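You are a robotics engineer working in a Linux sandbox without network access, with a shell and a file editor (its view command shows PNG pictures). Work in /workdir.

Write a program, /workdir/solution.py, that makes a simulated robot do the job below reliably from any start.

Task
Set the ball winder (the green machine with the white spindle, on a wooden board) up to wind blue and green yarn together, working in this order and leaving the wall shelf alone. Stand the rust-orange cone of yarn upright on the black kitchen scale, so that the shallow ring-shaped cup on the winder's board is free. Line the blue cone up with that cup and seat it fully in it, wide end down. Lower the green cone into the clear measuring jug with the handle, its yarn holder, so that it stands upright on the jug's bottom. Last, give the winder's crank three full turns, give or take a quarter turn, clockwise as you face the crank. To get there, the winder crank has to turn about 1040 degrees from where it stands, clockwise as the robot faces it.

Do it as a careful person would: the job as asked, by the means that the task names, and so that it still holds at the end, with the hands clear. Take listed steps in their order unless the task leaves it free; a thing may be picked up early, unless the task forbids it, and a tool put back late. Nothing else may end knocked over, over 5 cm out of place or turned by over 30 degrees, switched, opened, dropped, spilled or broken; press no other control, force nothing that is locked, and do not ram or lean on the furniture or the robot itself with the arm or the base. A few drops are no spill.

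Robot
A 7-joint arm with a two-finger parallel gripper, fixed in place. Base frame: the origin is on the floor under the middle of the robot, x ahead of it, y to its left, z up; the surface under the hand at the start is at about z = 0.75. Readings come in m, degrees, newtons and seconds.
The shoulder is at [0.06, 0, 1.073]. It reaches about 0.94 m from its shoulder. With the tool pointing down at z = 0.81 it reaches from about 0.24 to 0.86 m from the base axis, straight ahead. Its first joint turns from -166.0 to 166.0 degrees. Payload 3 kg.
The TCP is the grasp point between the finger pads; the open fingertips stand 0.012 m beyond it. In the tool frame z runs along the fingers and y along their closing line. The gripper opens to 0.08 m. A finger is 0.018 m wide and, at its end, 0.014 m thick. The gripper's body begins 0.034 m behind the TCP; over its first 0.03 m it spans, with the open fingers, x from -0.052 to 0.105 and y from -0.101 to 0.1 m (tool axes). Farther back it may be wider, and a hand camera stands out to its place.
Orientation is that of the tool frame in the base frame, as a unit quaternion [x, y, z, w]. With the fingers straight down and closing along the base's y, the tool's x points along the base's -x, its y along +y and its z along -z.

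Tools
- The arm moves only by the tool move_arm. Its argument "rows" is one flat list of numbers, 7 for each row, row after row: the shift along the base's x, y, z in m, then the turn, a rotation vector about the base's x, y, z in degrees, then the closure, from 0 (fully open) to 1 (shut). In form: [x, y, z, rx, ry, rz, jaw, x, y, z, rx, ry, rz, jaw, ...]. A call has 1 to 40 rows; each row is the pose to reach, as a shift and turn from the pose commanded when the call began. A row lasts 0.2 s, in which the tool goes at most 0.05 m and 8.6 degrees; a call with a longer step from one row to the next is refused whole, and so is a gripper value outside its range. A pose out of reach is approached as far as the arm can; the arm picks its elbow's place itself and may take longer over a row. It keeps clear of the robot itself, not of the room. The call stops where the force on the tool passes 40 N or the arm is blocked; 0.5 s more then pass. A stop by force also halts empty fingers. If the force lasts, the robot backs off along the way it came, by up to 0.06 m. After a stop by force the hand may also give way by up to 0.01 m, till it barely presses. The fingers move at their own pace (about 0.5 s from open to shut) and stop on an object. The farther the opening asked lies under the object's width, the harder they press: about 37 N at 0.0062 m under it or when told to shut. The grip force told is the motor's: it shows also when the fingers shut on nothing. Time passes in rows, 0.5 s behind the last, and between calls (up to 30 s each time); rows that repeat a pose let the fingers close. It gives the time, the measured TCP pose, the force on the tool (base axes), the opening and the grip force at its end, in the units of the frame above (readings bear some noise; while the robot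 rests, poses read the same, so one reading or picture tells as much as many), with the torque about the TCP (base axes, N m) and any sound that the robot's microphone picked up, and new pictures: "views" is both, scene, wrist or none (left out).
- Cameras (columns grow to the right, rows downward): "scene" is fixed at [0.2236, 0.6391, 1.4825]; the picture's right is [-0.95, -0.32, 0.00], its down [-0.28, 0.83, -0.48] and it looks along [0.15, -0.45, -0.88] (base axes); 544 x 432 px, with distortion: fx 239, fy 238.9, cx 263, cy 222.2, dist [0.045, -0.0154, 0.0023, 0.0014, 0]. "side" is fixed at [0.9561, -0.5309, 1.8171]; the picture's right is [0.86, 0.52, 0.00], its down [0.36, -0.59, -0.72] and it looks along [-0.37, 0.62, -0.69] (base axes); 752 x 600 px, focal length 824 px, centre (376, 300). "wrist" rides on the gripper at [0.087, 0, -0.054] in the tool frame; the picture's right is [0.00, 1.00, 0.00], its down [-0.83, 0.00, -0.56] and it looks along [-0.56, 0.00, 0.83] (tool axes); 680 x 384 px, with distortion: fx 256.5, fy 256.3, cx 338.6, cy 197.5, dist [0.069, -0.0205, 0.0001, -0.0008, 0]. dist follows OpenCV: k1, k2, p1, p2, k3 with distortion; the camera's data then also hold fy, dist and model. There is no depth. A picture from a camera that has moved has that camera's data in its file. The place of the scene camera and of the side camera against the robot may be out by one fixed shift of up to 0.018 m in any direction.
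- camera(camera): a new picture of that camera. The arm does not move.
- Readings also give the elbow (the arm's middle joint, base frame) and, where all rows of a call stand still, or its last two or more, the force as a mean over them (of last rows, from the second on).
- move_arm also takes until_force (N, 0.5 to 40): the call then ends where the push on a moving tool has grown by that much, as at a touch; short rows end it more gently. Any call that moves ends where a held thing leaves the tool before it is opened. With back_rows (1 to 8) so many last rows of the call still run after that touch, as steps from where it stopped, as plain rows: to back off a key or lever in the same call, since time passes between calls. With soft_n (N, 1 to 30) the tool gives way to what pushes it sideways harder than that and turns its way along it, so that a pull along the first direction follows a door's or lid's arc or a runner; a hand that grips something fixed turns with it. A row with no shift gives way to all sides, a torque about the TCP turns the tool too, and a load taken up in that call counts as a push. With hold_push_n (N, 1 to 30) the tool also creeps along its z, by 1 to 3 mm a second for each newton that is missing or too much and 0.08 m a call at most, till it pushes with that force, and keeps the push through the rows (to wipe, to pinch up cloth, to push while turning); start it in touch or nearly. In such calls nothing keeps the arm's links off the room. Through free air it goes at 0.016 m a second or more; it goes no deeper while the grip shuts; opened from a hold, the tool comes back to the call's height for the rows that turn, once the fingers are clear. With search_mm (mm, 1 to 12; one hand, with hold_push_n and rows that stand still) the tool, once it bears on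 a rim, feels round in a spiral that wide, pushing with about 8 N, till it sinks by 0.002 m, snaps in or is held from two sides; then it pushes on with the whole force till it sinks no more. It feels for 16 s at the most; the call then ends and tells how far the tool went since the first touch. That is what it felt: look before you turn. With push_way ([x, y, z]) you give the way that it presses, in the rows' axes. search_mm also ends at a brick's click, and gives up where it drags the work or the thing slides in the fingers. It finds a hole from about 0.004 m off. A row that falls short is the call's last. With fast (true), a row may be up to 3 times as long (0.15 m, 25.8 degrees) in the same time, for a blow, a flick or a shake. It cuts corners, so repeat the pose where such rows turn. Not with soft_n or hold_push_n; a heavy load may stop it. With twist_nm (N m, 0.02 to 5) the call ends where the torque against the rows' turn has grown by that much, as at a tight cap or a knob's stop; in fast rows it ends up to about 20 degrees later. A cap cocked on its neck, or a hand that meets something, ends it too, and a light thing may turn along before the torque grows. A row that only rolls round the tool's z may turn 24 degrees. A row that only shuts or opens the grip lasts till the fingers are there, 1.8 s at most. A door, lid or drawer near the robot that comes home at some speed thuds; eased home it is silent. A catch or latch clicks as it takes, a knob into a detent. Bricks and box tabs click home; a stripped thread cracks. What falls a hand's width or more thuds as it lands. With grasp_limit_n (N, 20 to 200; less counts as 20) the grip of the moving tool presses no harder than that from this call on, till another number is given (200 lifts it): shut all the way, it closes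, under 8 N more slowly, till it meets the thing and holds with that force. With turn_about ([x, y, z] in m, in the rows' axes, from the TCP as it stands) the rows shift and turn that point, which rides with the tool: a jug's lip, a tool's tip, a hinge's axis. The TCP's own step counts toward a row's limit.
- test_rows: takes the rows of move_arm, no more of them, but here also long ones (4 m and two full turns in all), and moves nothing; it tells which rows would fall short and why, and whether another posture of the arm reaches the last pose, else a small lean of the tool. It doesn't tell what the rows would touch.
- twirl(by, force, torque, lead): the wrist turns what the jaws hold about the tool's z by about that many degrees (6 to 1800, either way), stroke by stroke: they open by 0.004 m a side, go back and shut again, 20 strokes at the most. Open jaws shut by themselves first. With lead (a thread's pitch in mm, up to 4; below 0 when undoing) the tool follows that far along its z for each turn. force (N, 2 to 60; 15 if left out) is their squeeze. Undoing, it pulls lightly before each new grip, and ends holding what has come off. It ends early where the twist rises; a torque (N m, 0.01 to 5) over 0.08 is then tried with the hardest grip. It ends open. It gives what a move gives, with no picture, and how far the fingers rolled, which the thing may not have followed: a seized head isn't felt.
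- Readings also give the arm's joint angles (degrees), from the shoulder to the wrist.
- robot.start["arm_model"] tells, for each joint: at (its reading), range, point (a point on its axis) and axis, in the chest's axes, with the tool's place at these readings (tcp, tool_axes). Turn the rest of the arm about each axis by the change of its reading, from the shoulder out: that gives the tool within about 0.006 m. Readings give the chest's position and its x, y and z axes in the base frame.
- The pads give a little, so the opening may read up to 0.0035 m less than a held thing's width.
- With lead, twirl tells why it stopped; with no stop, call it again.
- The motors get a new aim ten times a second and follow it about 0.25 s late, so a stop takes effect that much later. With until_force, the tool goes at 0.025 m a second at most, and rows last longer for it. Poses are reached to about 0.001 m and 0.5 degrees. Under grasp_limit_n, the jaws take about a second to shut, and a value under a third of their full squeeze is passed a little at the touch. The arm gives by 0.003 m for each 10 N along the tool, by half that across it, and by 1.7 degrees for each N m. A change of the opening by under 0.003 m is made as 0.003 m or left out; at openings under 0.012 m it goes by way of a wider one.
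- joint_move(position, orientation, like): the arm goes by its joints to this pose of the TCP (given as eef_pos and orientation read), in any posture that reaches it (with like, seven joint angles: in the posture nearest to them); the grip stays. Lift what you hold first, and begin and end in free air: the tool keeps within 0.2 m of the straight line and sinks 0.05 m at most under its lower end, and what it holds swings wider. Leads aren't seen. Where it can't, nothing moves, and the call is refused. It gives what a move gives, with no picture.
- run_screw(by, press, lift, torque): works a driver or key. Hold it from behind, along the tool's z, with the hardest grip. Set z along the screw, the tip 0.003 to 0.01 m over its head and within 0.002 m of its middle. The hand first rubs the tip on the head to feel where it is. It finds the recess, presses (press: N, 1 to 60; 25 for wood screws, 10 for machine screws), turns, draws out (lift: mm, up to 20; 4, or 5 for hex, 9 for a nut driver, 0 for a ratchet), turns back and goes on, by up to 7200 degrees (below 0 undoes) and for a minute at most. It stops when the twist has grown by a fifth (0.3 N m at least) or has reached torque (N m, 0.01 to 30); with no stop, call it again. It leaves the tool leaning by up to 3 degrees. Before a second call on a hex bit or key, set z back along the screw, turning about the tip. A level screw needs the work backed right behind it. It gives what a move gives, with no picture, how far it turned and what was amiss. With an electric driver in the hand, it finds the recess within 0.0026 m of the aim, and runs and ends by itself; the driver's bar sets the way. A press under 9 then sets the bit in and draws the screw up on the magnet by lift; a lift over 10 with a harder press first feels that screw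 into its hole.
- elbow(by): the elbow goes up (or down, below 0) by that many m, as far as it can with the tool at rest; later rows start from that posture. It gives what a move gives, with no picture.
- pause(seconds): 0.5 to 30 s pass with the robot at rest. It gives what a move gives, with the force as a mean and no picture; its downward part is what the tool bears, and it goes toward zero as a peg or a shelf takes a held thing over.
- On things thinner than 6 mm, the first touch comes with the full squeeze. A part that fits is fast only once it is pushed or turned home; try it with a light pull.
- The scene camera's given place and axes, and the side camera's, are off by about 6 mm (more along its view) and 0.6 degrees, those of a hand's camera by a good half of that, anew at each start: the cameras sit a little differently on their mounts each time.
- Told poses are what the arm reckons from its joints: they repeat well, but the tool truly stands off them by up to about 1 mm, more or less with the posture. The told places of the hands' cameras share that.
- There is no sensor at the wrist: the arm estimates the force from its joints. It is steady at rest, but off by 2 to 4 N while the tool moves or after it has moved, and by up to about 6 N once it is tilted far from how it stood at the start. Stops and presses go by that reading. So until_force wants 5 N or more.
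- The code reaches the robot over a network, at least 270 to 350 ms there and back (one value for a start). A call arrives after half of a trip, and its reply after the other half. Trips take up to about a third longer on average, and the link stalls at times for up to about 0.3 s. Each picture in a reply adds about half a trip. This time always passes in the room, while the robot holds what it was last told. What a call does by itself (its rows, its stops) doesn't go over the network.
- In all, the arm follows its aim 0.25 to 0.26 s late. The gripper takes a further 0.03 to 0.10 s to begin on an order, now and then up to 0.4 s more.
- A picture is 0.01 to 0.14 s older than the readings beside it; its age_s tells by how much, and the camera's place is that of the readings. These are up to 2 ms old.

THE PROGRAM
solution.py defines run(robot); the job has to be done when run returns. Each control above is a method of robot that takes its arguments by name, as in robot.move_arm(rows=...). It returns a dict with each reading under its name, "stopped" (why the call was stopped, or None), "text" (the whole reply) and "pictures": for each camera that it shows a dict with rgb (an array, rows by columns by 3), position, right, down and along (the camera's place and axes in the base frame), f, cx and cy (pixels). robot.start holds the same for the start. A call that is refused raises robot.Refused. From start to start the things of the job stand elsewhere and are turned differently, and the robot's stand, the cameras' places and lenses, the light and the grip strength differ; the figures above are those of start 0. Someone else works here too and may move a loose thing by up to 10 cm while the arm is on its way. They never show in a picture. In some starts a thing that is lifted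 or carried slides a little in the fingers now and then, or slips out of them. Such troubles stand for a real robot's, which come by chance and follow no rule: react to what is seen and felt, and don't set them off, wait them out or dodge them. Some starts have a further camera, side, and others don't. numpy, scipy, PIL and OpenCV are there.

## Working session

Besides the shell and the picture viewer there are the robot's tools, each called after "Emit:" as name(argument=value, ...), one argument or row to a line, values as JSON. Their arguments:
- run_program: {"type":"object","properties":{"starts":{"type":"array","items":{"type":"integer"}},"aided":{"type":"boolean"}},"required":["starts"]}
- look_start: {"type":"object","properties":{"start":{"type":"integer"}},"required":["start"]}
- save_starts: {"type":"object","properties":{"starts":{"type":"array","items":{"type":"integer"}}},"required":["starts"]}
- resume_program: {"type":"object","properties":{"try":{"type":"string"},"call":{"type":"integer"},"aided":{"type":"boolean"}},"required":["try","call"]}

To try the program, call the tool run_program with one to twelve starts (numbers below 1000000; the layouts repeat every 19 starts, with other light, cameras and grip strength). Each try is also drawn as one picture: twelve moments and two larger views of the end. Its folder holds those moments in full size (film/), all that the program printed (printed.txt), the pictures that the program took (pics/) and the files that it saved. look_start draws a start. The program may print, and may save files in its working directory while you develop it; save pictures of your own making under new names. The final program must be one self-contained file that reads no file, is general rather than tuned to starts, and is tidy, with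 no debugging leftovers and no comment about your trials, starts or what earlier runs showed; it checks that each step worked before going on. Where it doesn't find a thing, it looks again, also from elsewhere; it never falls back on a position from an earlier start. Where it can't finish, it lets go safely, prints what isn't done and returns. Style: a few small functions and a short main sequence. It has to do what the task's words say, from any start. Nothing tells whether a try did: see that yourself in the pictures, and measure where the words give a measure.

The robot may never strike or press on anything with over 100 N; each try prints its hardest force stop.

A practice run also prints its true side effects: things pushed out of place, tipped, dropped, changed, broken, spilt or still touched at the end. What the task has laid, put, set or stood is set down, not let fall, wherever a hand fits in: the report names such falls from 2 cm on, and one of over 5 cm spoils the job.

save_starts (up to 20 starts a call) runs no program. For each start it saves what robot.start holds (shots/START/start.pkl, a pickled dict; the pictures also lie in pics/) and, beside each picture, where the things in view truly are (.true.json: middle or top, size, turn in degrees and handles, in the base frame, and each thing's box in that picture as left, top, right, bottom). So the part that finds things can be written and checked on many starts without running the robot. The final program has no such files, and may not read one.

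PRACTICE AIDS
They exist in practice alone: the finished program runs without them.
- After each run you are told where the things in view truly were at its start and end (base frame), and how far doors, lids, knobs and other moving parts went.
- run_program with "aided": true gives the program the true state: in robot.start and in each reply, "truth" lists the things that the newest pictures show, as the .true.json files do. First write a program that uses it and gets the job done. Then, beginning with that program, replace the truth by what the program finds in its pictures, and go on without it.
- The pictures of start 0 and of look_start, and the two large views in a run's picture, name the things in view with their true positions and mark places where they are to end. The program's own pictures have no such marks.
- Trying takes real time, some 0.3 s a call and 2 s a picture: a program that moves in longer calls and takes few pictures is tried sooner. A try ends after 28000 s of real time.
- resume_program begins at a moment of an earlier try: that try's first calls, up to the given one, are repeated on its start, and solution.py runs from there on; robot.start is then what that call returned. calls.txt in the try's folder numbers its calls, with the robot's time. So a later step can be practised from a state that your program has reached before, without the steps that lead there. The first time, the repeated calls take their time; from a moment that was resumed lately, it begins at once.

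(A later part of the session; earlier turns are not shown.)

Emit:
run_program(
  starts=[0,1,2,3,4,5],
  aided=true,
)

```text
start 0: the program ran to its end; ended at 149 s after 82 calls; force stops 0; side effects: none; picture: runs/007_start0/film.png
truly, at the start (base frame, m): cone of yarn middle [0.859, 0.392, 0.825], turned -45.0 degrees; kitchen scale pan top [0.338, 0.663, 0.768], turned -45.0 degrees; cone of yarn middle [0.441, 0.088, 0.809], turned -84.0 degrees; cone cup of the ball winder top [0.859, 0.392, 0.766], turned -45.0 degrees; cone of yarn middle [0.314, 0.161, 0.809], turned 14.0 degrees; dye jug top [0.211, 0.442, 0.754], turned 119.0 degrees; winder crank middle [0.689, 0.196, 0.83], turned to 40.0 degrees (shut 0.0, open 360.0); counter key middle [0.578, 0.27, 0.807], slid to -0.0 (shut 0.0, open 0.005); number wheel middle [0.56, 0.283, 0.777], turned to -0.0 degrees (shut 0.0, open 360.0); row counter middle [0.566, 0.283, 0.775], turned -45.0 degrees; stirring stick middle [0.719, 0.433, 1.235], turned -45.0 degrees; index card middle [0.421, 0.449, 0.75], turned -45.0 degrees; winder spindle middle [0.753, 0.286, 0.838], turned to 200.0 degrees (shut 0.0, open 360.0); measuring jug middle [0.204, 0.455, 0.822], turned 119.0 degrees; weaving comb middle [0.672, 0.403, 0.755], turned -45.0 degrees; ink pad middle [0.516, 0.558, 0.758], turned -45.0 degrees
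truly, at the end (base frame, m): cone of yarn middle [0.337, 0.672, 0.827], turned -5.0 degrees; kitchen scale pan top [0.338, 0.663, 0.768], turned -45.0 degrees; cone of yarn middle [0.859, 0.393, 0.825], turned 91.0 degrees; cone cup of the ball winder top [0.859, 0.392, 0.766], turned -45.0 degrees; cone of yarn middle [0.314, 0.161, 0.809], turned 14.0 degrees; dye jug top [0.212, 0.441, 0.754], turned 119.0 degrees; winder crank middle [0.689, 0.196, 0.83], turned to 40.0 degrees (shut 0.0, open 360.0); measuring jug middle [0.205, 0.454, 0.822], turned 119.0 degrees; kitchen scale tare button middle [0.303, 0.551, 0.769], slid to -0.0 (shut 0.0, open 0.002); kitchen scale middle [0.325, 0.651, 0.759], turned -45.0 degrees; index card middle [0.421, 0.449, 0.75], turned -45.0 degrees; sponge middle [0.021, 0.502, 0.766]; cone of yarn middle [0.543, 0.727, 1.289], turned -45.0 degrees; ink pad middle [0.516, 0.558, 0.758], turned -45.0 degrees
truly, parts that move: winder crank turns from 0 (shut) to 360 (open) degrees: 40 at the start, 40 to 40 on the way, 40 at the end; counter key slides from 0 (shut) to 5 (open) mm: -0 at the start, -0 to -0 on the way, -0 at the end; number wheel turns from 0 (shut) to 360 (open) degrees: -0 at the start, -0 to -0 on the way, -0 at the end; winder spindle turns from 0 (shut) to 360 (open) degrees: 200 at the start, 200 to 200 on the way, 200 at the end; kitchen scale tare button slides from 0 (shut) to 2 (open) mm: -0 at the start, -0 to -0 on the way, -0 at the end; yellow weft row slides from 0 (shut) to 90 (open) mm: 60 at the start, 60 to 60 on the way, 60 at the end; mister trigger turns from 0 (shut) to 20 (open) degrees: -0 at the start, -0 to -0 on the way, -0 at the end; carder feed roller turns from 0 (shut) to 360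 (open) degrees: 0 at the start, 0 to 0 on the way, 0 at the end
796 0.361 1.006]
   HELD blue [-0.  1.  0.] 0.0535
t111.0 [0.859 0.392 0.888] [206. -45.   0.] err [ 0.1  0.  -0.7] 0.4 None F [-4.1, -1.7, -3.0] w 0.0535 36.4 q [30, 66, -5, 60, 12, 10, -187]
   CHANGE blue [0.796 0.362 0.914] -> [0.859 0.393 0.796] 0 tcp [0.859 0.392 0.888]
t114.0 [0.859 0.392 0.848] [206. -45.   0.] err [0.1 0.  9.2] 0.2 stopped in row 2: the force on the tool changed by as much as was asked; the commanded pose now lies on the row's line, as far along as the tool got F [-3.4, -2.7, -1.1] w 0.0535 37.3 q [30, 70, -5, 57, 11, 8, -187]
t115.8 [0.859 0.392 0.857] [206. -45.   0.] err [0. 0. 0.] 0.0 None F [-3.1, -2.8, -1.3] w 0.0795 0.1 q [30, 70, -5, 57, 11, 8, -187]
t117.7 [0.796 0.361 0.957] [206. -45.   0.] err [ 0.4 -0.2  0.3] 0.1 None F [-3.1, -1.9, -0.4] w 0.0795 0.0 q [29, 43, -3, 90, 10, 2, -187]
   CHANGE blue [0.859 0.393 0.796] -> [0.859 0.393 0.766] 0 tcp [0.796 0.361 0.957]
t120.2 [0.635 0.282 1.036] [206. -45.   0.] err [ 0.4 -0.4 -0.2] 0.1 None F [-3.5, -0.5, -0.2] w 0.0795 0.1 q [30, 9, -2, 133, 6, -7, -185]
t125.4 [0.421 0.215 1.022] [ 77. -37.   0.] err [0.1 0.2 0.4] 0.2 None F [-0.6, -0.7, 1.3] w 0.0795 0.0 q [124, 65, -98, 126, 29, 90, -77]
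t127.8 [0.349 0.183 1.017] [ 32. -34.   0.] err [-0.   0.2 -0.3] 0.5 None F [1.2, 0.2, 3.1] w 0.0795 0.0 q [122, 67, -105, 132, 39, 110, -48]
t130.6 [0.314 0.161 0.95 ] [32.  0.  0.] err [14.7  8.4 27. ] 14.0 None F [-1.7, 1.1, 0.9] w 0.0795 0.1 q [129, 94, -110, 149, 63, 111, -58]
t132.3 [0.314 0.161 0.9  ] [32.  0.  0.] err [14.5  8.7 45.9] 14.1 None F [0.3, -1.7, 2.1] w 0.0795 0.1 q [129, 99, -105, 151, 69, 113, -58]
t133.4 [0.314 0.161 0.86 ] [32.  0.  0.] err [14.4  9.2 82.8] 14.1 None F [0.6, -0.8, 0.8] w 0.0795 0.0 q [130, 99, -105, 151, 69, 113, -58]
t135.9 [0.314 0.161 0.86 ] [32.  0.  0.] err [14.4  9.  82.9] 14.1 None F [0.5, -0.9, 0.8] w 0.0 25.3 q [130, 99, -105, 151, 69, 113, -58]
t138.9 [0.314 0.161 1.025] [32.  0.  0.] err [14.1  8.7 82.3] 14.0 None F [-1.4, -1.1, 1.7] w 0.0 25.0 q [128, 80, -126, 138, 44, 113, -55]
t142.4 [0.212 0.441 1.029] [71.  0.  0.] err [14.3  8.6 82. ] 13.8 None F [-1.4, -0.7, 1.2] w 0.0 25.3 q [129, 98, -128, 108, 71, 136, -59]
   HELD green [ 102. -280. -169.] 0.0
t144.9 [0.212 0.441 1.029] [71.  0.  0.] err [14.4  8.6 82. ] 13.8 None F [-1.3, -0.7, 2.2] w 0.08 0.0 q [129, 98, -128, 108, 71, 136, -59]
t148.1 [0.226 0.481 1.017] [ 71. -34.   0.] err [14.   8.3 82.2] 13.8 None F [-1.1, -1.1, 2.9] w 0.08 0.1 q [114, 80, -106, 68, 48, 147, -53]

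start 1: the program ran to its end; ended at 153 s after 78 calls; force stops 1, the hardest at 52 N; side effects: rust cone tipped; dye jug was pushed out of place; dye jug is still touched; picture: runs/007_start1/film.png
truly, at the start (base frame, m): cone of yarn middle [0.357, -0.824, 0.825], turned -135.0 degrees; kitchen scale pan top [0.628, -0.303, 0.768], turned -135.0 degrees; cone of yarn middle [0.091, -0.494, 0.809], turned -35.0 degrees; cone cup of the ball winder top [0.357, -0.824, 0.766], turned -135.0 degrees; cone of yarn middle [0.114, -0.285, 0.809], turned 128.0 degrees; dye jug top [0.365, -0.12, 0.754], turned 91.0 degrees; winder crank middle [0.161, -0.654, 0.83], turned to 40.0 degrees (shut 0.0, open 360.0); measuring jug middle [0.365, -0.106, 0.822], turned 91.0 degrees; index card middle [0.414, -0.385, 0.75], turned -135.0 degrees; kitchen scale tare button middle [0.515, -0.268, 0.769], slid to -0.0 (shut 0.0, open 0.002); counter key middle [0.235, -0.543, 0.807], slid to -0.0 (shut 0.0, open 0.005); ink pad middle [0.523, -0.481, 0.758], turned -135.0 degrees; number wheel middle [0.248, -0.525, 0.777], turned to -0.0 degrees (shut 0.0, open 360.0); kitchen scale middle [0.615, -0.29, 0.759], turned -135.0 degrees; row counter middle [0.247, -0.53, 0.775], turned -135.0 degrees; cone of yarn middle [0.692, -0.508, 1.289], turned -135.0 degrees
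truly, at the end (base frame, m): cone of yarn middle [0.392, -0.898, 0.793], turned -176.0 degrees; kitchen scale pan top [0.628, -0.303, 0.768], turned -135.0 degrees; cone of yarn middle [0.342, -0.748, 0.799], turned -158.0 degrees; cone cup of the ball winder top [0.357, -0.824, 0.766], turned -135.0 degrees; cone of yarn middle [0.385, -0.131, 0.969], turned -167.0 degrees; dye jug top [0.346, -0.116, 0.925], turned 88.0 degrees; winder crank middle [0.16, -0.654, 0.83], turned to 40.8 degrees (shut 0.0, open 360.0); measuring jug middle [0.382, -0.115, 0.986], turned 88.0 degrees; sponge middle [0.467, 0.014, 0.766]; kitchen scale tare button middle [0.515, -0.268, 0.769], slid to -0.0 (shut 0.0, open 0.002); index card middle [0.414, -0.385, 0.75], turned -135.0 degrees; kitchen scale middle [0.615, -0.29, 0.759], turned -135.0 degrees; wire drum brush middle [0.647, 0.067, 0.761], turned -135.0 degrees; lock of wool middle [0.58, 0.099, 0.76], turned -135.0 degrees; lock of wool middle [0.541, 0.138, 0.76], turned -135.0 degrees; hanging batten middle [0.689, 0.018, 0.756], turned -135.0 degrees
truly, parts that move: winder crank turns from 0 (shut) to 360 (open) degrees: 40 at the start, 40 to 40.8 on the way, 40.8 at the end; kitchen scale tare button slides from 0 (shut) to 2 (open) mm: -0 at the start, -0 to -0 on the way, -0 at the end; counter key slides from 0 (shut) to 5 (open) mm: -0 at the start, -0 to -0 on the way, -0 at the end; number wheel turns from 0 (shut) to 360 (open) degrees: -0 at the start, -0 to -0 on the way, -0 at the end; winder spindle turns from 0 (shut) to 360 (open) degrees: 200 at the start, 200 to 204.2 on the way, 204.2 at the end; yellow weft row slides from 0 (shut) to 90 (open) mm: 60 at the start, 60 to 60 on the way, 60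 at the end; mister trigger turns from 0 (shut) to 20 (open) degrees: -0 at the start, -0 to -0 on the way, -0 at the end; carder feed roller turns from 0 (shut) to 360 (open) degrees: 0 at the start, 0 to 0 on the way, 0 at the end
 -0.8, -2.2] w 0.049 42.1 q [86, 82, -120, 154, 59, 96, -50]
   CHANGE green [ 0.114 -0.285  0.75 ] -> [ 0.364 -0.121  0.919] 0 tcp [ 0.365 -0.12   1.029]
   CHANGE lock of wool [0.541 0.138 0.76 ] -> [0.58  0.099 0.76 ] 0 tcp [ 0.365 -0.12   1.029]
   CHANGE lock of wool [0.58  0.099 0.76 ] -> [0.541 0.138 0.76 ] 0 tcp [ 0.365 -0.12   1.029]
   HELD green [-1. -1.  0.] 0.049
t137.9 [ 0.365 -0.12   0.894] [-21.   0.   0.] err [-0.3 -0.5 -0.3] 0.2 None F [1.3, -1.3, 0.3] w 0.049 42.4 q [88, 81, -96, 161, 81, 84, -52]
   CHANGE green [ 0.364 -0.121  0.919] -> [ 0.364 -0.12   0.784] 0 tcp [ 0.365 -0.12   0.894]
   CHANGE lock of wool [0.541 0.138 0.76 ] -> [0.58  0.099 0.76 ] 0 tcp [ 0.365 -0.12   0.894]
   CHANGE lock of wool [0.58  0.099 0.76 ] -> [0.541 0.138 0.76 ] 0 tcp [ 0.365 -0.12   0.894]
t140.9 [ 0.365 -0.12   0.854] [-21.   0.   0.] err [ 0.4 -0.2  9.8] 0.3 stopped in row 2: the force on the tool changed by as much as was asked; the commanded pose now lies on the row's line, as far along as the tool got F [1.9, -0.2, 0.0] w 0.049 41.4 q [87, 80, -90, 161, 86, 81, -52]
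t147.4 [ 0.365 -0.12   0.864] [-22.  -0.  -0.] err [-0.1 -0.1 -0.1] 0.1 None F [1.7, -1.1, -0.8] w 0.0594 0.1 q [87, 80, -90, 161, 86, 81, -52]
t149.2 [ 0.366 -0.12   0.964] [-22.  -0.  -0.] err [-0.7 -0.9 -0.7] 0.0 None F [2.6, -1.5, -1.9] w 0.0594 0.0 q [88, 82, -110, 159, 69, 89, -51]
   CHANGE green [ 0.364 -0.12   0.784] -> [ 0.365 -0.121  0.853] 0 tcp [ 0.366 -0.12   0.964]
   CHANGE dye jug [ 0.365 -0.12   0.754] -> [ 0.364 -0.121  0.853] None tcp [ 0.366 -0.12   0.964]
   CHANGE measuring jug [ 0.365 -0.106  0.822] -> [ 0.364 -0.106  0.922] 0 tcp [ 0.366 -0.12   0.964]
   CHANGE lock of wool [0.541 0.138 0.76 ] -> [0.58  0.099 0.76 ] 0 tcp [ 0.366 -0.12   0.964]
   CHANGE lock of wool [0.58  0.099 0.76 ] -> [0.541 0.138 0.76 ] 0 tcp [ 0.366 -0.12   0.964]
t151.9 [ 0.403 -0.137  1.017] [-22. -34.   0.] err [-0.6 -0.7  0. ] 0.3 None F [0.3, -3.9, -2.1] w 0.0594 0.2 q [63, 68, -103, 127, 40, 111, -48]
   CHANGE green [ 0.365 -0.121  0.853] -> [ 0.385 -0.131  0.91 ] 33 tcp [ 0.403 -0.137  1.017]
   CHANGE dye jug [ 0.364 -0.121  0.853] -> [ 0.346 -0.116  0.925] None tcp [ 0.403 -0.137  1.017]
   CHANGE measuring jug [ 0.364 -0.106  0.922] -> [ 0.382 -0.115  0.986] 33 tcp [ 0.403 -0.137  1.017]
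   CHANGE lock of wool [0.541 0.138 0.76 ] -> [0.58  0.099 0.76 ] 0 tcp [ 0.403 -0.137  1.017]
   CHANGE lock of wool [0.58  0.099 0.76 ] -> [0.541 0.138 0.76 ] 0 tcp [ 0.403 -0.137  1.017]

start 2: the program ran to its end; ended at 159 s after 84 calls; force stops 0; side effects: dye jug was pushed out of place; dye jug is still touched; picture: runs/007_start2/film.png
truly, at the start (base frame, m): cone of yarn middle [0.935, -0.08, 0.825], turned -90.0 degrees; kitchen scale pan top [0.758, 0.48, 0.768], turned -90.0 degrees; cone of yarn middle [0.417, 0.212, 0.809], turned 18.0 degrees; cone cup of the ball winder top [0.935, -0.08, 0.766], turned -90.0 degrees; cone of yarn middle [0.576, 0.181, 0.809], turned -54.0 degrees; dye jug top [0.484, 0.454, 0.754], turned 176.0 degrees; winder crank middle [0.676, -0.099, 0.83], turned to 40.0 degrees (shut 0.0, open 360.0); measuring jug middle [0.47, 0.455, 0.822], turned 176.0 degrees
truly, at the end (base frame, m): cone of yarn middle [0.765, 0.484, 0.827], turned -50.0 degrees; kitchen scale pan top [0.758, 0.48, 0.768], turned -90.0 degrees; cone of yarn middle [0.934, -0.079, 0.825], turned 86.0 degrees; cone cup of the ball winder top [0.935, -0.08, 0.766], turned -90.0 degrees; cone of yarn middle [0.498, 0.472, 0.964], turned -31.0 degrees; dye jug top [0.473, 0.441, 0.919], turned 171.0 degrees; winder crank middle [0.676, -0.099, 0.83], turned to 40.0 degrees (shut 0.0, open 360.0); measuring jug middle [0.483, 0.469, 0.983], turned 171.0 degrees; sponge middle [0.42, 0.59, 0.766]; kitchen scale tare button middle [0.654, 0.425, 0.769], slid to -0.0 (shut 0.0, open 0.002); kitchen scale middle [0.74, 0.48, 0.759], turned -90.0 degrees; wire drum brush middle [0.51, 0.755, 0.761], turned -90.0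 degrees; lock of wool middle [0.44, 0.73, 0.76], turned -90.0 degrees; index card middle [0.665, 0.27, 0.75], turned -90.0 degrees; lock of wool middle [0.385, 0.73, 0.76], turned -90.0 degrees; hanging batten middle [0.575, 0.75, 0.756], turned -90.0 degrees
truly, parts that move: winder crank turns from 0 (shut) to 360 (open) degrees: 40 at the start, 40 to 40 on the way, 40 at the end; counter key slides from 0 (shut) to 5 (open) mm: -0 at the start, -0 to -0 on the way, -0 at the end; number wheel turns from 0 (shut) to 360 (open) degrees: -0 at the start, -0 to -0 on the way, -0 at the end; kitchen scale tare button slides from 0 (shut) to 2 (open) mm: -0 at the start, -0 to -0 on the way, -0 at the end; winder spindle turns from 0 (shut) to 360 (open) degrees: 200 at the start, 200 to 200 on the way, 200 at the end; yellow weft row slides from 0 (shut) to 90 (open) mm: 60 at the start, 60 to 60 on the way, 60 at the end; button box lid turns from 0 (shut) to 100 (open) degrees: -0 at the start, -0 to -0 on the way, -0 at the end; mister trigger turns from 0 (shut) to 20 (open) degrees: -0 at the start, -0 to -0 on the way, -0 at the end
 0.3] 0.6 None F [-1.2, 1.3, -0.2] w 0.0495 26.8 q [6, 3, 13, 122, -1, 55, 1]
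t141.9 [0.484 0.454 1.029] [47.  0.  0.] err [-0.4 -0.1  0. ] 0.2 None F [-0.4, 0.3, -2.5] w 0.0495 27.4 q [23, 16, 26, 106, -8, 60, 5]
   CHANGE green [0.576 0.181 0.75 ] -> [0.484 0.454 0.919] 1 tcp [0.484 0.454 1.029]
   CHANGE lock of wool [0.385 0.73  0.76 ] -> [0.44 0.73 0.76] 0 tcp [0.484 0.454 1.029]
   CHANGE lock of wool [0.44 0.73 0.76] -> [0.385 0.73  0.76 ] 0 tcp [0.484 0.454 1.029]
   HELD green [ 0. -0.  0.] 0.0495
t144.7 [0.484 0.454 0.894] [47.  0.  0.] err [-0.5 -0.2  0. ] 0.1 None F [0.3, -1.0, -0.5] w 0.0495 27.0 q [26, 27, 22, 111, -14, 44, 10]
   CHANGE green [0.484 0.454 0.919] -> [0.483 0.454 0.784] 1 tcp [0.484 0.454 0.894]
   CHANGE lock of wool [0.385 0.73  0.76 ] -> [0.44 0.73 0.76] 0 tcp [0.484 0.454 0.894]
   CHANGE lock of wool [0.44 0.73 0.76] -> [0.385 0.73  0.76 ] 0 tcp [0.484 0.454 0.894]
t147.6 [0.484 0.454 0.854] [47.  0.  0.] err [ 0.  -0.6 10.3] 0.2 stopped in row 2: the force on the tool changed by as much as was asked; the commanded pose now lies on the row's line, as far along as the tool got F [-1.1, 1.0, -0.3] w 0.0495 27.2 q [27, 30, 21, 111, -16, 41, 11]
t154.0 [0.484 0.453 0.864] [47.  0.  0.] err [-0.1  0.1 -0.2] 0.2 None F [-1.2, 0.4, 0.6] w 0.0597 0.2 q [26, 30, 21, 111, -16, 41, 10]
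t155.7 [0.484 0.453 0.964] [47.  0.  0.] err [-0.6 -0.1 -0.7] 0.1 None F [0.2, -0.1, -2.1] w 0.0597 0.0 q [24, 21, 24, 110, -11, 52, 7]
   CHANGE green [0.483 0.454 0.784] -> [0.483 0.454 0.853] 0 tcp [0.484 0.453 0.964]
   CHANGE dye jug [0.484 0.454 0.754] -> [0.483 0.453 0.853] None tcp [0.484 0.453 0.964]
   CHANGE measuring jug [0.469 0.455 0.822] -> [0.468 0.455 0.922] 0 tcp [0.484 0.453 0.964]
   CHANGE lock of wool [0.385 0.73  0.76 ] -> [0.44 0.73 0.76] 0 tcp [0.484 0.453 0.964]
   CHANGE lock of wool [0.44 0.73 0.76] -> [0.385 0.73  0.76 ] 0 tcp [0.484 0.453 0.964]
t158.6 [0.512 0.484 1.017] [ 47. -34.   0.] err [-0.4 -1.9 -2.2] 0.5 None F [0.3, -2.8, -3.5] w 0.0597 0.0 q [42, 63, 16, 27, -12, 125, 3]
   CHANGE green [0.483 0.454 0.853] -> [0.498 0.472 0.905] 31 tcp [0.512 0.484 1.017]
   CHANGE dye jug [0.483 0.453 0.853] -> [0.473 0.441 0.919] None tcp [0.512 0.484 1.017]
   CHANGE measuring jug [0.468 0.455 0.922] -> [0.483 0.469 0.983] 31 tcp [0.512 0.484 1.017]
   CHANGE lock of wool [0.385 0.73  0.76 ] -> [0.44 0.73 0.76] 0 tcp [0.512 0.484 1.017]
   CHANGE lock of wool [0.44 0.73 0.76] -> [0.385 0.73  0.76 ] 0 tcp [0.512 0.484 1.017]

start 3: the program ran to its end; ended at 117 s after 69 calls; force stops 0; side effects: none; picture: runs/007_start3/film.png
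truly, at the start (base frame, m): cone of yarn middle [0.859, 0.392, 0.825], turned -45.0 degrees; kitchen scale pan top [0.338, 0.663, 0.768], turned -45.0 degrees; cone of yarn middle [0.535, 0.161, 0.809], turned 79.0 degrees; cone cup of the ball winder top [0.859, 0.392, 0.766], turned -45.0 degrees; cone of yarn middle [0.296, 0.212, 0.809], turned -111.0 degrees; dye jug top [0.157, 0.416, 0.754], turned -132.0 degrees; winder crank middle [0.689, 0.196, 0.83], turned to 40.0 degrees (shut 0.0, open 360.0); measuring jug middle [0.147, 0.405, 0.822], turned -132.0 degrees; kitchen scale tare button middle [0.303, 0.551, 0.769], slid to -0.0 (shut 0.0, open 0.002); index card middle [0.421, 0.449, 0.75], turned -45.0 degrees; kitchen scale middle [0.325, 0.651, 0.759], turned -45.0 degrees; ink pad middle [0.516, 0.558, 0.758], turned -45.0 degrees; cone of yarn middle [0.543, 0.727, 1.289], turned -45.0 degrees; counter key middle [0.578, 0.27, 0.807], slid to -0.0 (shut 0.0, open 0.005); glass storage jar middle [0.636, 0.636, 1.312], turned -45.0 degrees; number wheel middle [0.56, 0.283, 0.777], turned to -0.0 degrees (shut 0.0, open 360.0)
truly, at the end (base frame, m): cone of yarn middle [0.336, 0.665, 0.827], turned -5.0 degrees; kitchen scale pan top [0.338, 0.663, 0.768], turned -45.0 degrees; cone of yarn middle [0.538, 0.164, 0.809], turned 79.0 degrees; cone cup of the ball winder top [0.859, 0.392, 0.766], turned -45.0 degrees; cone of yarn middle [0.296, 0.212, 0.809], turned -111.0 degrees; dye jug top [0.157, 0.416, 0.754], turned -132.0 degrees; winder crank middle [0.689, 0.196, 0.83], turned to 40.0 degrees (shut 0.0, open 360.0); measuring jug middle [0.147, 0.405, 0.822], turned -132.0 degrees; index card middle [0.421, 0.449, 0.75], turned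 -45.0 degrees; counter key middle [0.578, 0.27, 0.807], slid to -0.0 (shut 0.0, open 0.005); row counter middle [0.566, 0.283, 0.775], turned -45.0 degrees; kitchen scale tare button middle [0.303, 0.551, 0.769], slid to -0.0 (shut 0.0, open 0.002); ink pad middle [0.516, 0.558, 0.758], turned -45.0 degrees; kitchen scale middle [0.325, 0.651, 0.759], turned -45.0 degrees; sponge middle [0.021, 0.502, 0.766]; weaving comb middle [0.672, 0.403, 0.755], turned -45.0 degrees
truly, parts that move: winder crank turns from 0 (shut) to 360 (open) degrees: 40 at the start, 40 to 40 on the way, 40 at the end; kitchen scale tare button slides from 0 (shut) to 2 (open) mm: -0 at the start, -0 to -0 on the way, -0 at the end; counter key slides from 0 (shut) to 5 (open) mm: -0 at the start, -0 to -0 on the way, -0 at the end; number wheel turns from 0 (shut) to 360 (open) degrees: -0 at the start, -0 to -0 on the way, -0 at the end; winder spindle turns from 0 (shut) to 360 (open) degrees: 200 at the start, 200 to 200 on the way, 200 at the end; yellow weft row slides from 0 (shut) to 90 (open) mm: 60 at the start, 60 to 60 on the way, 60 at the end; mister trigger turns from 0 (shut) to 20 (open) degrees: -0 at the start, -0 to -0 on the way, -0 at the end; carder feed roller turns from 0 (shut) to 360 (open) degrees: 0 at the start, 0 to 0 on the way, 0 at the end
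.535 0.161 0.95 ] [124. -45.   0.] err [-0.3 -0.6  1.1] 0.3 None F [0.2, -1.7, 0.5] w 0.08 0.1 q [117, 62, -84, 139, 28, 37, -110]
t79.3 [0.513 0.194 0.882] [124. -45.   0.] err [ 0.6 -0.3  0.4] 0.5 None F [0.6, -1.3, 1.2] w 0.08 0.1 q [116, 65, -75, 138, 32, 35, -104]
t82.6 [0.535 0.161 0.842] [124. -45.   0.] err [ 0.1 -0.7  0.6] 0.4 None F [0.0, -2.2, 0.6] w 0.08 0.1 q [107, 65, -68, 137, 34, 27, -105]
t84.9 [0.535 0.161 0.842] [124. -45.   0.] err [ 0.  -0.4  0.7] 0.4 None F [0.6, -2.7, -0.4] w 0.0533 37.9 q [107, 65, -68, 137, 33, 27, -105]
t87.2 [0.535 0.161 1.002] [124. -45.   0.] err [ -0.6   0.3 -49. ] 0.4 stopped in row 5: the held thing left the tool; the commanded pose is now the measured one F [-0.2, -1.7, -0.8] w 0.0 29.5 q [117, 62, -85, 139, 28, 37, -111]
   CHANGE blue [0.534 0.161 0.75 ] -> [0.538 0.164 0.75 ] 0 tcp [0.534 0.161 0.953]
   HELD blue [   4.    3. -111.] 0.0
t89.8 [0.534 0.161 0.953] [124. -45.  -0.] err [-0.1 -0.2 -0.1] 0.1 None F [-0.5, -3.0, -0.1] w 0.08 0.1 q [117, 62, -85, 139, 28, 37, -111]
t92.9 [0.635 0.282 1.036] [124. -45.  -0.] err [-0.3  0.   0.6] 0.3 None F [0.0, -1.5, 0.8] w 0.08 0.1 q [100, 64, -84, 104, 22, 58, -107]
t96.5 [0.327 0.24  1.017] [ 42. -34.   0.] err [-0.4  0.3  0.6] 0.4 None F [0.7, -3.7, -1.2] w 0.08 0.1 q [129, 67, -104, 129, 40, 110, -47]
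t99.5 [0.296 0.212 0.95 ] [42.  0.  0.] err [18.2 16.7 38.6] 19.9 None F [0.2, -1.8, 0.0] w 0.08 0.1 q [160, 34, -120, 146, 26, 76, -24]
t101.5 [0.296 0.212 0.9  ] [42.  0.  0.] err [18.4 16.8 39.1] 20.0 None F [-0.2, -0.9, -0.3] w 0.08 0.0 q [151, 35, -108, 149, 32, 70, -27]
t104.2 [0.296 0.212 0.86 ] [42.  0.  0.] err [17.9 16.2 39.4] 20.0 None F [-0.2, -1.9, -0.9] w 0.08 0.1 q [144, 31, -99, 150, 34, 63, -27]
t106.7 [0.296 0.212 0.86 ] [42.  0.  0.] err [17.9 16.2 39.5] 20.0 None F [-0.2, -2.0, -1.0] w 0.0 19.8 q [144, 31, -99, 150, 34, 63, -27]
t109.4 [0.296 0.212 1.025] [42.  0.  0.] err [ 18.3  16.2 -12.4] 19.9 None F [-1.5, -1.3, -1.8] w 0.0 19.6 q [164, 35, -125, 145, 24, 79, -23]
t110.7 [0.157 0.416 1.029] [77.  0.  0.] err [ 150.6 -163.2  -16.6] 36.8 None F [-0.5, -1.6, -0.5] w 0.0 19.0 q [164, 33, -122, 143, 24, 79, -23]
   HELD green [ 139. -204. -169.] 0.0
t113.2 [0.157 0.416 1.029] [77.  0.  0.] err [ 150.7 -163.4  -16.6] 36.8 None F [-0.7, -1.7, -0.6] w 0.08 0.0 q [164, 33, -122, 143, 24, 79, -23]
t116.5 [0.167 0.457 1.017] [ 77. -34.   0.] err [ 151.1 -163.2  -15.8] 36.6 None F [2.1, -4.0, -0.1] w 0.08 0.1 q [123, 36, -77, 117, 11, 104, -13]

start 4: the program ran to its end; ended at 126 s after 71 calls; force stops 0; side effects: none; picture: runs/007_start4/film.png
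truly, at the start (base frame, m): cone of yarn middle [0.788, 0.463, 0.825], turned -45.0 degrees; kitchen scale pan top [0.267, 0.734, 0.768], turned -45.0 degrees; cone of yarn middle [0.532, 0.221, 0.809], turned -147.0 degrees; cone cup of the ball winder top [0.788, 0.463, 0.766], turned -45.0 degrees; cone of yarn middle [0.112, 0.357, 0.809], turned 154.0 degrees; dye jug top [0.271, 0.424, 0.754], turned -70.0 degrees; winder crank middle [0.619, 0.267, 0.83], turned to 40.0 degrees (shut 0.0, open 360.0); counter key middle [0.508, 0.341, 0.807], slid to -0.0 (shut 0.0, open 0.005); number wheel middle [0.489, 0.354, 0.777], turned to -0.0 degrees (shut 0.0, open 360.0); row counter middle [0.495, 0.354, 0.775], turned -45.0 degrees; measuring jug middle [0.276, 0.41, 0.822], turned -70.0 degrees; winder spindle middle [0.682, 0.357, 0.838], turned to 200.0 degrees (shut 0.0, open 360.0)
truly, at the end (base frame, m): cone of yarn middle [0.267, 0.735, 0.827], turned -3.0 degrees; kitchen scale pan top [0.267, 0.734, 0.768], turned -45.0 degrees; cone of yarn middle [0.532, 0.221, 0.809], turned -147.0 degrees; cone cup of the ball winder top [0.788, 0.463, 0.766], turned -45.0 degrees; cone of yarn middle [0.112, 0.357, 0.809], turned 154.0 degrees; dye jug top [0.271, 0.424, 0.754], turned -70.0 degrees; winder crank middle [0.619, 0.267, 0.83], turned to 40.0 degrees (shut 0.0, open 360.0); measuring jug middle [0.276, 0.41, 0.822], turned -70.0 degrees; index card middle [0.35, 0.52, 0.75], turned -45.0 degrees; kitchen scale tare button middle [0.233, 0.622, 0.769], slid to -0.0 (shut 0.0, open 0.002); counter key middle [0.508, 0.341, 0.807], slid to -0.0 (shut 0.0, open 0.005); number wheel middle [0.489, 0.354, 0.777], turned to -0.0 degrees (shut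 0.0, open 360.0); row counter middle [0.495, 0.354, 0.775], turned -45.0 degrees; ink pad middle [0.445, 0.629, 0.758], turned -45.0 degrees; stirring stick middle [0.649, 0.504, 1.235], turned -45.0 degrees; kitchen scale middle [0.255, 0.721, 0.759], turned -45.0 degrees
truly, parts that move: winder crank turns from 0 (shut) to 360 (open) degrees: 40 at the start, 40 to 40 on the way, 40 at the end; counter key slides from 0 (shut) to 5 (open) mm: -0 at the start, -0 to -0 on the way, -0 at the end; number wheel turns from 0 (shut) to 360 (open) degrees: -0 at the start, -0 to -0 on the way, -0 at the end; winder spindle turns from 0 (shut) to 360 (open) degrees: 200 at the start, 200 to 200 on the way, 200 at the end; kitchen scale tare button slides from 0 (shut) to 2 (open) mm: -0 at the start, -0 to -0 on the way, -0 at the end; yellow weft row slides from 0 (shut) to 90 (open) mm: 60 at the start, 60 to 60 on the way, 60 at the end; button box lid turns from 0 (shut) to 100 (open) degrees: -0 at the start, -0 to -0 on the way, -0 at the end; carder feed roller turns from 0 (shut) to 360 (open) degrees: 0 at the start, 0 to 0 on the way, 0 at the end
-45.   0.] err [ 0.  -0.4 -0.3] 0.4 None F [-3.1, 1.8, 0.8] w 0.0797 0.2 q [30, 7, -5, 156, -3, -28, -178]
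t78.3 [0.496 0.204 0.882] [205. -45.   0.] err [22.8 10.9 42.4] 0.4 None F [-0.2, 0.1, -0.5] w 0.0797 0.1 q [24, 11, 1, 158, 0, -33, -181]
t80.0 [0.532 0.221 0.842] [205. -45.   0.] err [-0.6 -1.  70.9] 0.8 None F [-0.4, 0.5, -1.1] w 0.0797 0.1 q [24, 14, 1, 155, 0, -33, -180]
t82.6 [0.532 0.221 0.842] [205. -45.   0.] err [-1.  -0.9 70.2] 0.8 None F [-0.3, 0.9, 0.3] w 0.0 15.1 q [24, 14, 1, 155, 0, -33, -180]
t85.8 [0.532 0.221 1.002] [205. -45.   0.] err [-1.8 -0.6 70.4] 0.9 None F [-0.3, 0.6, -3.3] w 0.0 15.4 q [28, -14, -4, 154, -8, -4, -174]
t89.3 [0.729 0.425 1.006] [212. -45.   0.] err [-1.3 -0.5 70.3] 0.8 None F [-0.2, 0.7, -1.9] w 0.0 15.3 q [35, 28, -3, 97, 4, 11, -183]
   HELD blue [-197. -204. -164.] 0.0
t92.0 [0.729 0.425 1.006] [212. -45.   0.] err [-1.4 -0.6 70.3] 0.7 None F [-0.4, 0.8, -1.9] w 0.0798 0.2 q [35, 28, -3, 97, 4, 11, -183]
t95.1 [0.577 0.329 1.036] [212. -45.   0.] err [-1.  -0.8 70.6] 0.6 None F [-0.8, 0.0, -3.4] w 0.0798 0.1 q [35, -3, -2, 136, -1, 3, -179]
t100.1 [0.278 0.405 1.023] [ 85. -38.   0.] err [-1.  -0.3 70.7] 0.7 None F [0.0, 3.8, 3.5] w 0.0798 0.1 q [36, 7, 33, 106, -14, 104, -14]
t103.2 [0.151 0.373 1.017] [ 22. -34.   0.] err [-1.2 -0.7 70.9] 0.9 None F [2.1, 1.1, 0.9] w 0.0798 0.0 q [33, -17, 30, 131, 28, 92, 31]
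t106.1 [0.112 0.357 0.95 ] [22.  0.  0.] err [-1.1 -0.5 70. ] 0.9 None F [-1.4, 1.1, -0.7] w 0.0798 0.1 q [40, -39, 42, 155, 28, 59, 38]
t108.2 [0.112 0.357 0.9  ] [22.  0.  0.] err [-1.4 -0.8 70.6] 0.9 None F [-0.9, -0.1, 1.2] w 0.0798 0.0 q [40, -33, 46, 159, 30, 50, 38]
t110.9 [0.112 0.357 0.86 ] [22.  0.  0.] err [-1.4 -0.7 70.6] 0.9 None F [1.1, 0.7, 2.9] w 0.0798 0.1 q [37, -26, 50, 161, 30, 41, 39]
t113.5 [0.112 0.357 0.86 ] [22.  0.  0.] err [-1.4 -0.7 70.6] 0.9 None F [1.0, 0.7, 2.9] w 0.0 13.7 q [37, -26, 50, 161, 30, 41, 39]
t116.5 [0.112 0.357 1.025] [22.  0.  0.] err [-1.3 -1.  70.4] 0.9 None F [-0.2, 0.9, -0.3] w 0.0 13.3 q [41, -44, 36, 147, 24, 72, 38]
t119.0 [0.271 0.424 1.029] [64.  0.  0.] err [-0.9 -0.7 70.5] 0.6 None F [1.2, 0.2, 0.8] w 0.0 13.3 q [35, -16, 27, 130, 8, 64, -6]
   HELD green [-159.  -67. -169.] 0.0
t121.7 [0.271 0.424 1.029] [64.  0.  0.] err [-1.2 -0.7 70.7] 0.7 None F [1.1, 0.1, 0.9] w 0.08 0.1 q [35, -16, 27, 130, 8, 64, -6]
t125.1 [0.29  0.462 1.017] [ 64. -34.   0.] err [-1.2 -0.9 70.1] 0.9 None F [0.2, 2.0, 3.4] w 0.08 0.0 q [38, 18, 30, 94, -6, 104, 6]

start 5: the program ran to its end; ended at 149 s after 77 calls; force stops 0; side effects: dye jug was pushed out of place; dye jug is still touched; picture: runs/007_start5/film.png
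truly, at the start (base frame, m): cone of yarn middle [0.859, 0.392, 0.825], turned -45.0 degrees; kitchen scale pan top [0.338, 0.663, 0.768], turned -45.0 degrees; cone of yarn middle [0.444, 0.044, 0.809], turned -115.0 degrees; cone cup of the ball winder top [0.859, 0.392, 0.766], turned -45.0 degrees; cone of yarn middle [0.371, 0.244, 0.809], turned 52.0 degrees; dye jug top [0.233, 0.316, 0.754], turned 172.0 degrees; winder crank middle [0.689, 0.196, 0.83], turned to 40.0 degrees (shut 0.0, open 360.0); counter key middle [0.578, 0.27, 0.807], slid to -0.0 (shut 0.0, open 0.005); measuring jug middle [0.218, 0.318, 0.822], turned 172.0 degrees; number wheel middle [0.56, 0.283, 0.777], turned to -0.0 degrees (shut 0.0, open 360.0); row counter middle [0.566, 0.283, 0.775], turned -45.0 degrees
truly, at the end (base frame, m): cone of yarn middle [0.338, 0.663, 0.827], turned -4.0 degrees; kitchen scale pan top [0.338, 0.663, 0.768], turned -45.0 degrees; cone of yarn middle [0.859, 0.392, 0.825], turned -6.0 degrees; cone cup of the ball winder top [0.859, 0.392, 0.766], turned -45.0 degrees; cone of yarn middle [0.252, 0.348, 0.965], turned 114.0 degrees; dye jug top [0.227, 0.301, 0.922], turned 169.0 degrees; winder crank middle [0.689, 0.196, 0.83], turned to 40.0 degrees (shut 0.0, open 360.0); measuring jug middle [0.23, 0.337, 0.982], turned 169.0 degrees; kitchen scale tare button middle [0.303, 0.551, 0.769], slid to -0.0 (shut 0.0, open 0.002); index card middle [0.421, 0.449, 0.75], turned -45.0 degrees; sponge middle [0.021, 0.502, 0.766]; number wheel middle [0.56, 0.283, 0.777], turned to -0.0 degrees (shut 0.0, open 360.0); counter key middle [0.578, 0.27, 0.807], slid to -0.0 (shut 0.0, open 0.005); kitchen scale middle [0.325, 0.651, 0.759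], turned -45.0 degrees; row counter middle [0.566, 0.283, 0.775], turned -45.0 degrees; ink pad middle [0.516, 0.558, 0.758], turned -45.0 degrees
truly, parts that move: winder crank turns from 0 (shut) to 360 (open) degrees: 40 at the start, 40 to 40 on the way, 40 at the end; counter key slides from 0 (shut) to 5 (open) mm: -0 at the start, -0 to -0 on the way, -0 at the end; number wheel turns from 0 (shut) to 360 (open) degrees: -0 at the start, -0 to -0 on the way, -0 at the end; kitchen scale tare button slides from 0 (shut) to 2 (open) mm: -0 at the start, -0 to -0 on the way, -0 at the end; winder spindle turns from 0 (shut) to 360 (open) degrees: 200 at the start, 200 to 200 on the way, 200 at the end; yellow weft row slides from 0 (shut) to 90 (open) mm: 60 at the start, 60 to 60 on the way, 60 at the end; carder feed roller turns from 0 (shut) to 360 (open) degrees: 0 at the start, 0 to 0 on the way, 0 at the end
017] [  8. -34.   0.] err [ 0.4 -0.2  0.5] 0.3 None F [-0.9, 2.0, 0.9] w 0.0799 0.1 q [106, 64, -99, 116, 51, 118, -22]
t118.2 [0.371 0.244 0.95 ] [8. 0. 0.] err [ 0.1  0.1 -0.2] 0.4 None F [-1.9, 1.3, 1.3] w 0.0799 0.1 q [87, -23, -52, 154, -26, 44, 49]
t120.2 [0.371 0.244 0.9  ] [8. 0. 0.] err [ 0.3 -0.4  0. ] 0.4 None F [-1.5, 1.5, 2.3] w 0.0799 0.0 q [94, -13, -60, 156, -21, 32, 44]
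t122.9 [0.371 0.244 0.86 ] [8. 0. 0.] err [0.4 0.  0.6] 0.4 None F [-0.3, 0.2, 1.5] w 0.0799 0.0 q [104, 0, -66, 157, 1, 23, 29]
t125.3 [0.371 0.244 0.86 ] [8. 0. 0.] err [0.3 0.1 0.7] 0.1 None F [-2.8, 1.0, 1.2] w 0.049 29.4 q [104, 0, -66, 157, -1, 23, 30]
t128.3 [0.371 0.244 1.025] [8. 0. 0.] err [0.  0.  0.7] 0.2 None F [-1.8, -0.2, 0.8] w 0.049 28.8 q [85, -33, -46, 149, -27, 59, 51]
t131.4 [0.233 0.316 1.029] [61.  0.  0.] err [ 0.2 -0.1 -0.1] 0.4 None F [0.2, -0.1, -0.3] w 0.049 28.8 q [103, -40, -41, 154, -28, 62, 23]
   CHANGE green [0.371 0.244 0.75 ] -> [0.233 0.316 0.919] 0 tcp [0.233 0.316 1.029]
   HELD green [0. 0. 0.] 0.049
t134.4 [0.233 0.316 0.894] [61.  0.  0.] err [-0.3  0.   0. ] 0.2 None F [-0.4, 1.4, 0.3] w 0.049 28.8 q [110, -18, -55, 162, -28, 32, 20]
   CHANGE green [0.233 0.316 0.919] -> [0.233 0.316 0.783] 0 tcp [0.233 0.316 0.894]
t137.3 [0.233 0.316 0.854] [61.  0.  0.] err [-0.8 -0.3 10.4] 0.2 stopped in row 2: the force on the tool changed by as much as was asked; the commanded pose now lies on the row's line, as far along as the tool got F [-2.0, 0.7, 1.3] w 0.049 29.1 q [115, -10, -59, 163, -22, 24, 15]
t143.9 [0.232 0.316 0.864] [61. -0.  0.] err [ 0.1  0.  -0.1] 0.2 None F [-1.7, 1.2, 0.3] w 0.0598 0.0 q [115, -10, -59, 163, -21, 24, 15]
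t145.6 [0.232 0.316 0.964] [61. -0.  0.] err [ 0.5 -0.  -0.7] 0.1 None F [-3.0, 1.4, -2.0] w 0.0598 0.1 q [104, -32, -46, 159, -30, 48, 22]
   CHANGE green [0.233 0.316 0.783] -> [0.233 0.316 0.853] 0 tcp [0.232 0.316 0.964]
   CHANGE dye jug [0.233 0.316 0.754] -> [0.233 0.316 0.853] None tcp [0.232 0.316 0.964]
   CHANGE measuring jug [0.218 0.318 0.822] -> [0.218 0.318 0.922] 0 tcp [0.232 0.316 0.964]
t148.4 [0.253 0.353 1.017] [ 61. -34.   0.] err [ 0.9  0.3 -1. ] 0.2 None F [-1.8, 1.0, -0.3] w 0.0598 0.1 q [117, 0, -56, 125, 0, 89, 0]
   CHANGE green [0.233 0.316 0.853] -> [0.252 0.348 0.906] 42 tcp [0.253 0.353 1.017]
   CHANGE dye jug [0.233 0.316 0.853] -> [0.227 0.302 0.922] None tcp [0.253 0.353 1.017]
   CHANGE measuring jug [0.218 0.318 0.922] -> [0.23  0.337 0.982] 32 tcp [0.253 0.353 1.017]
```

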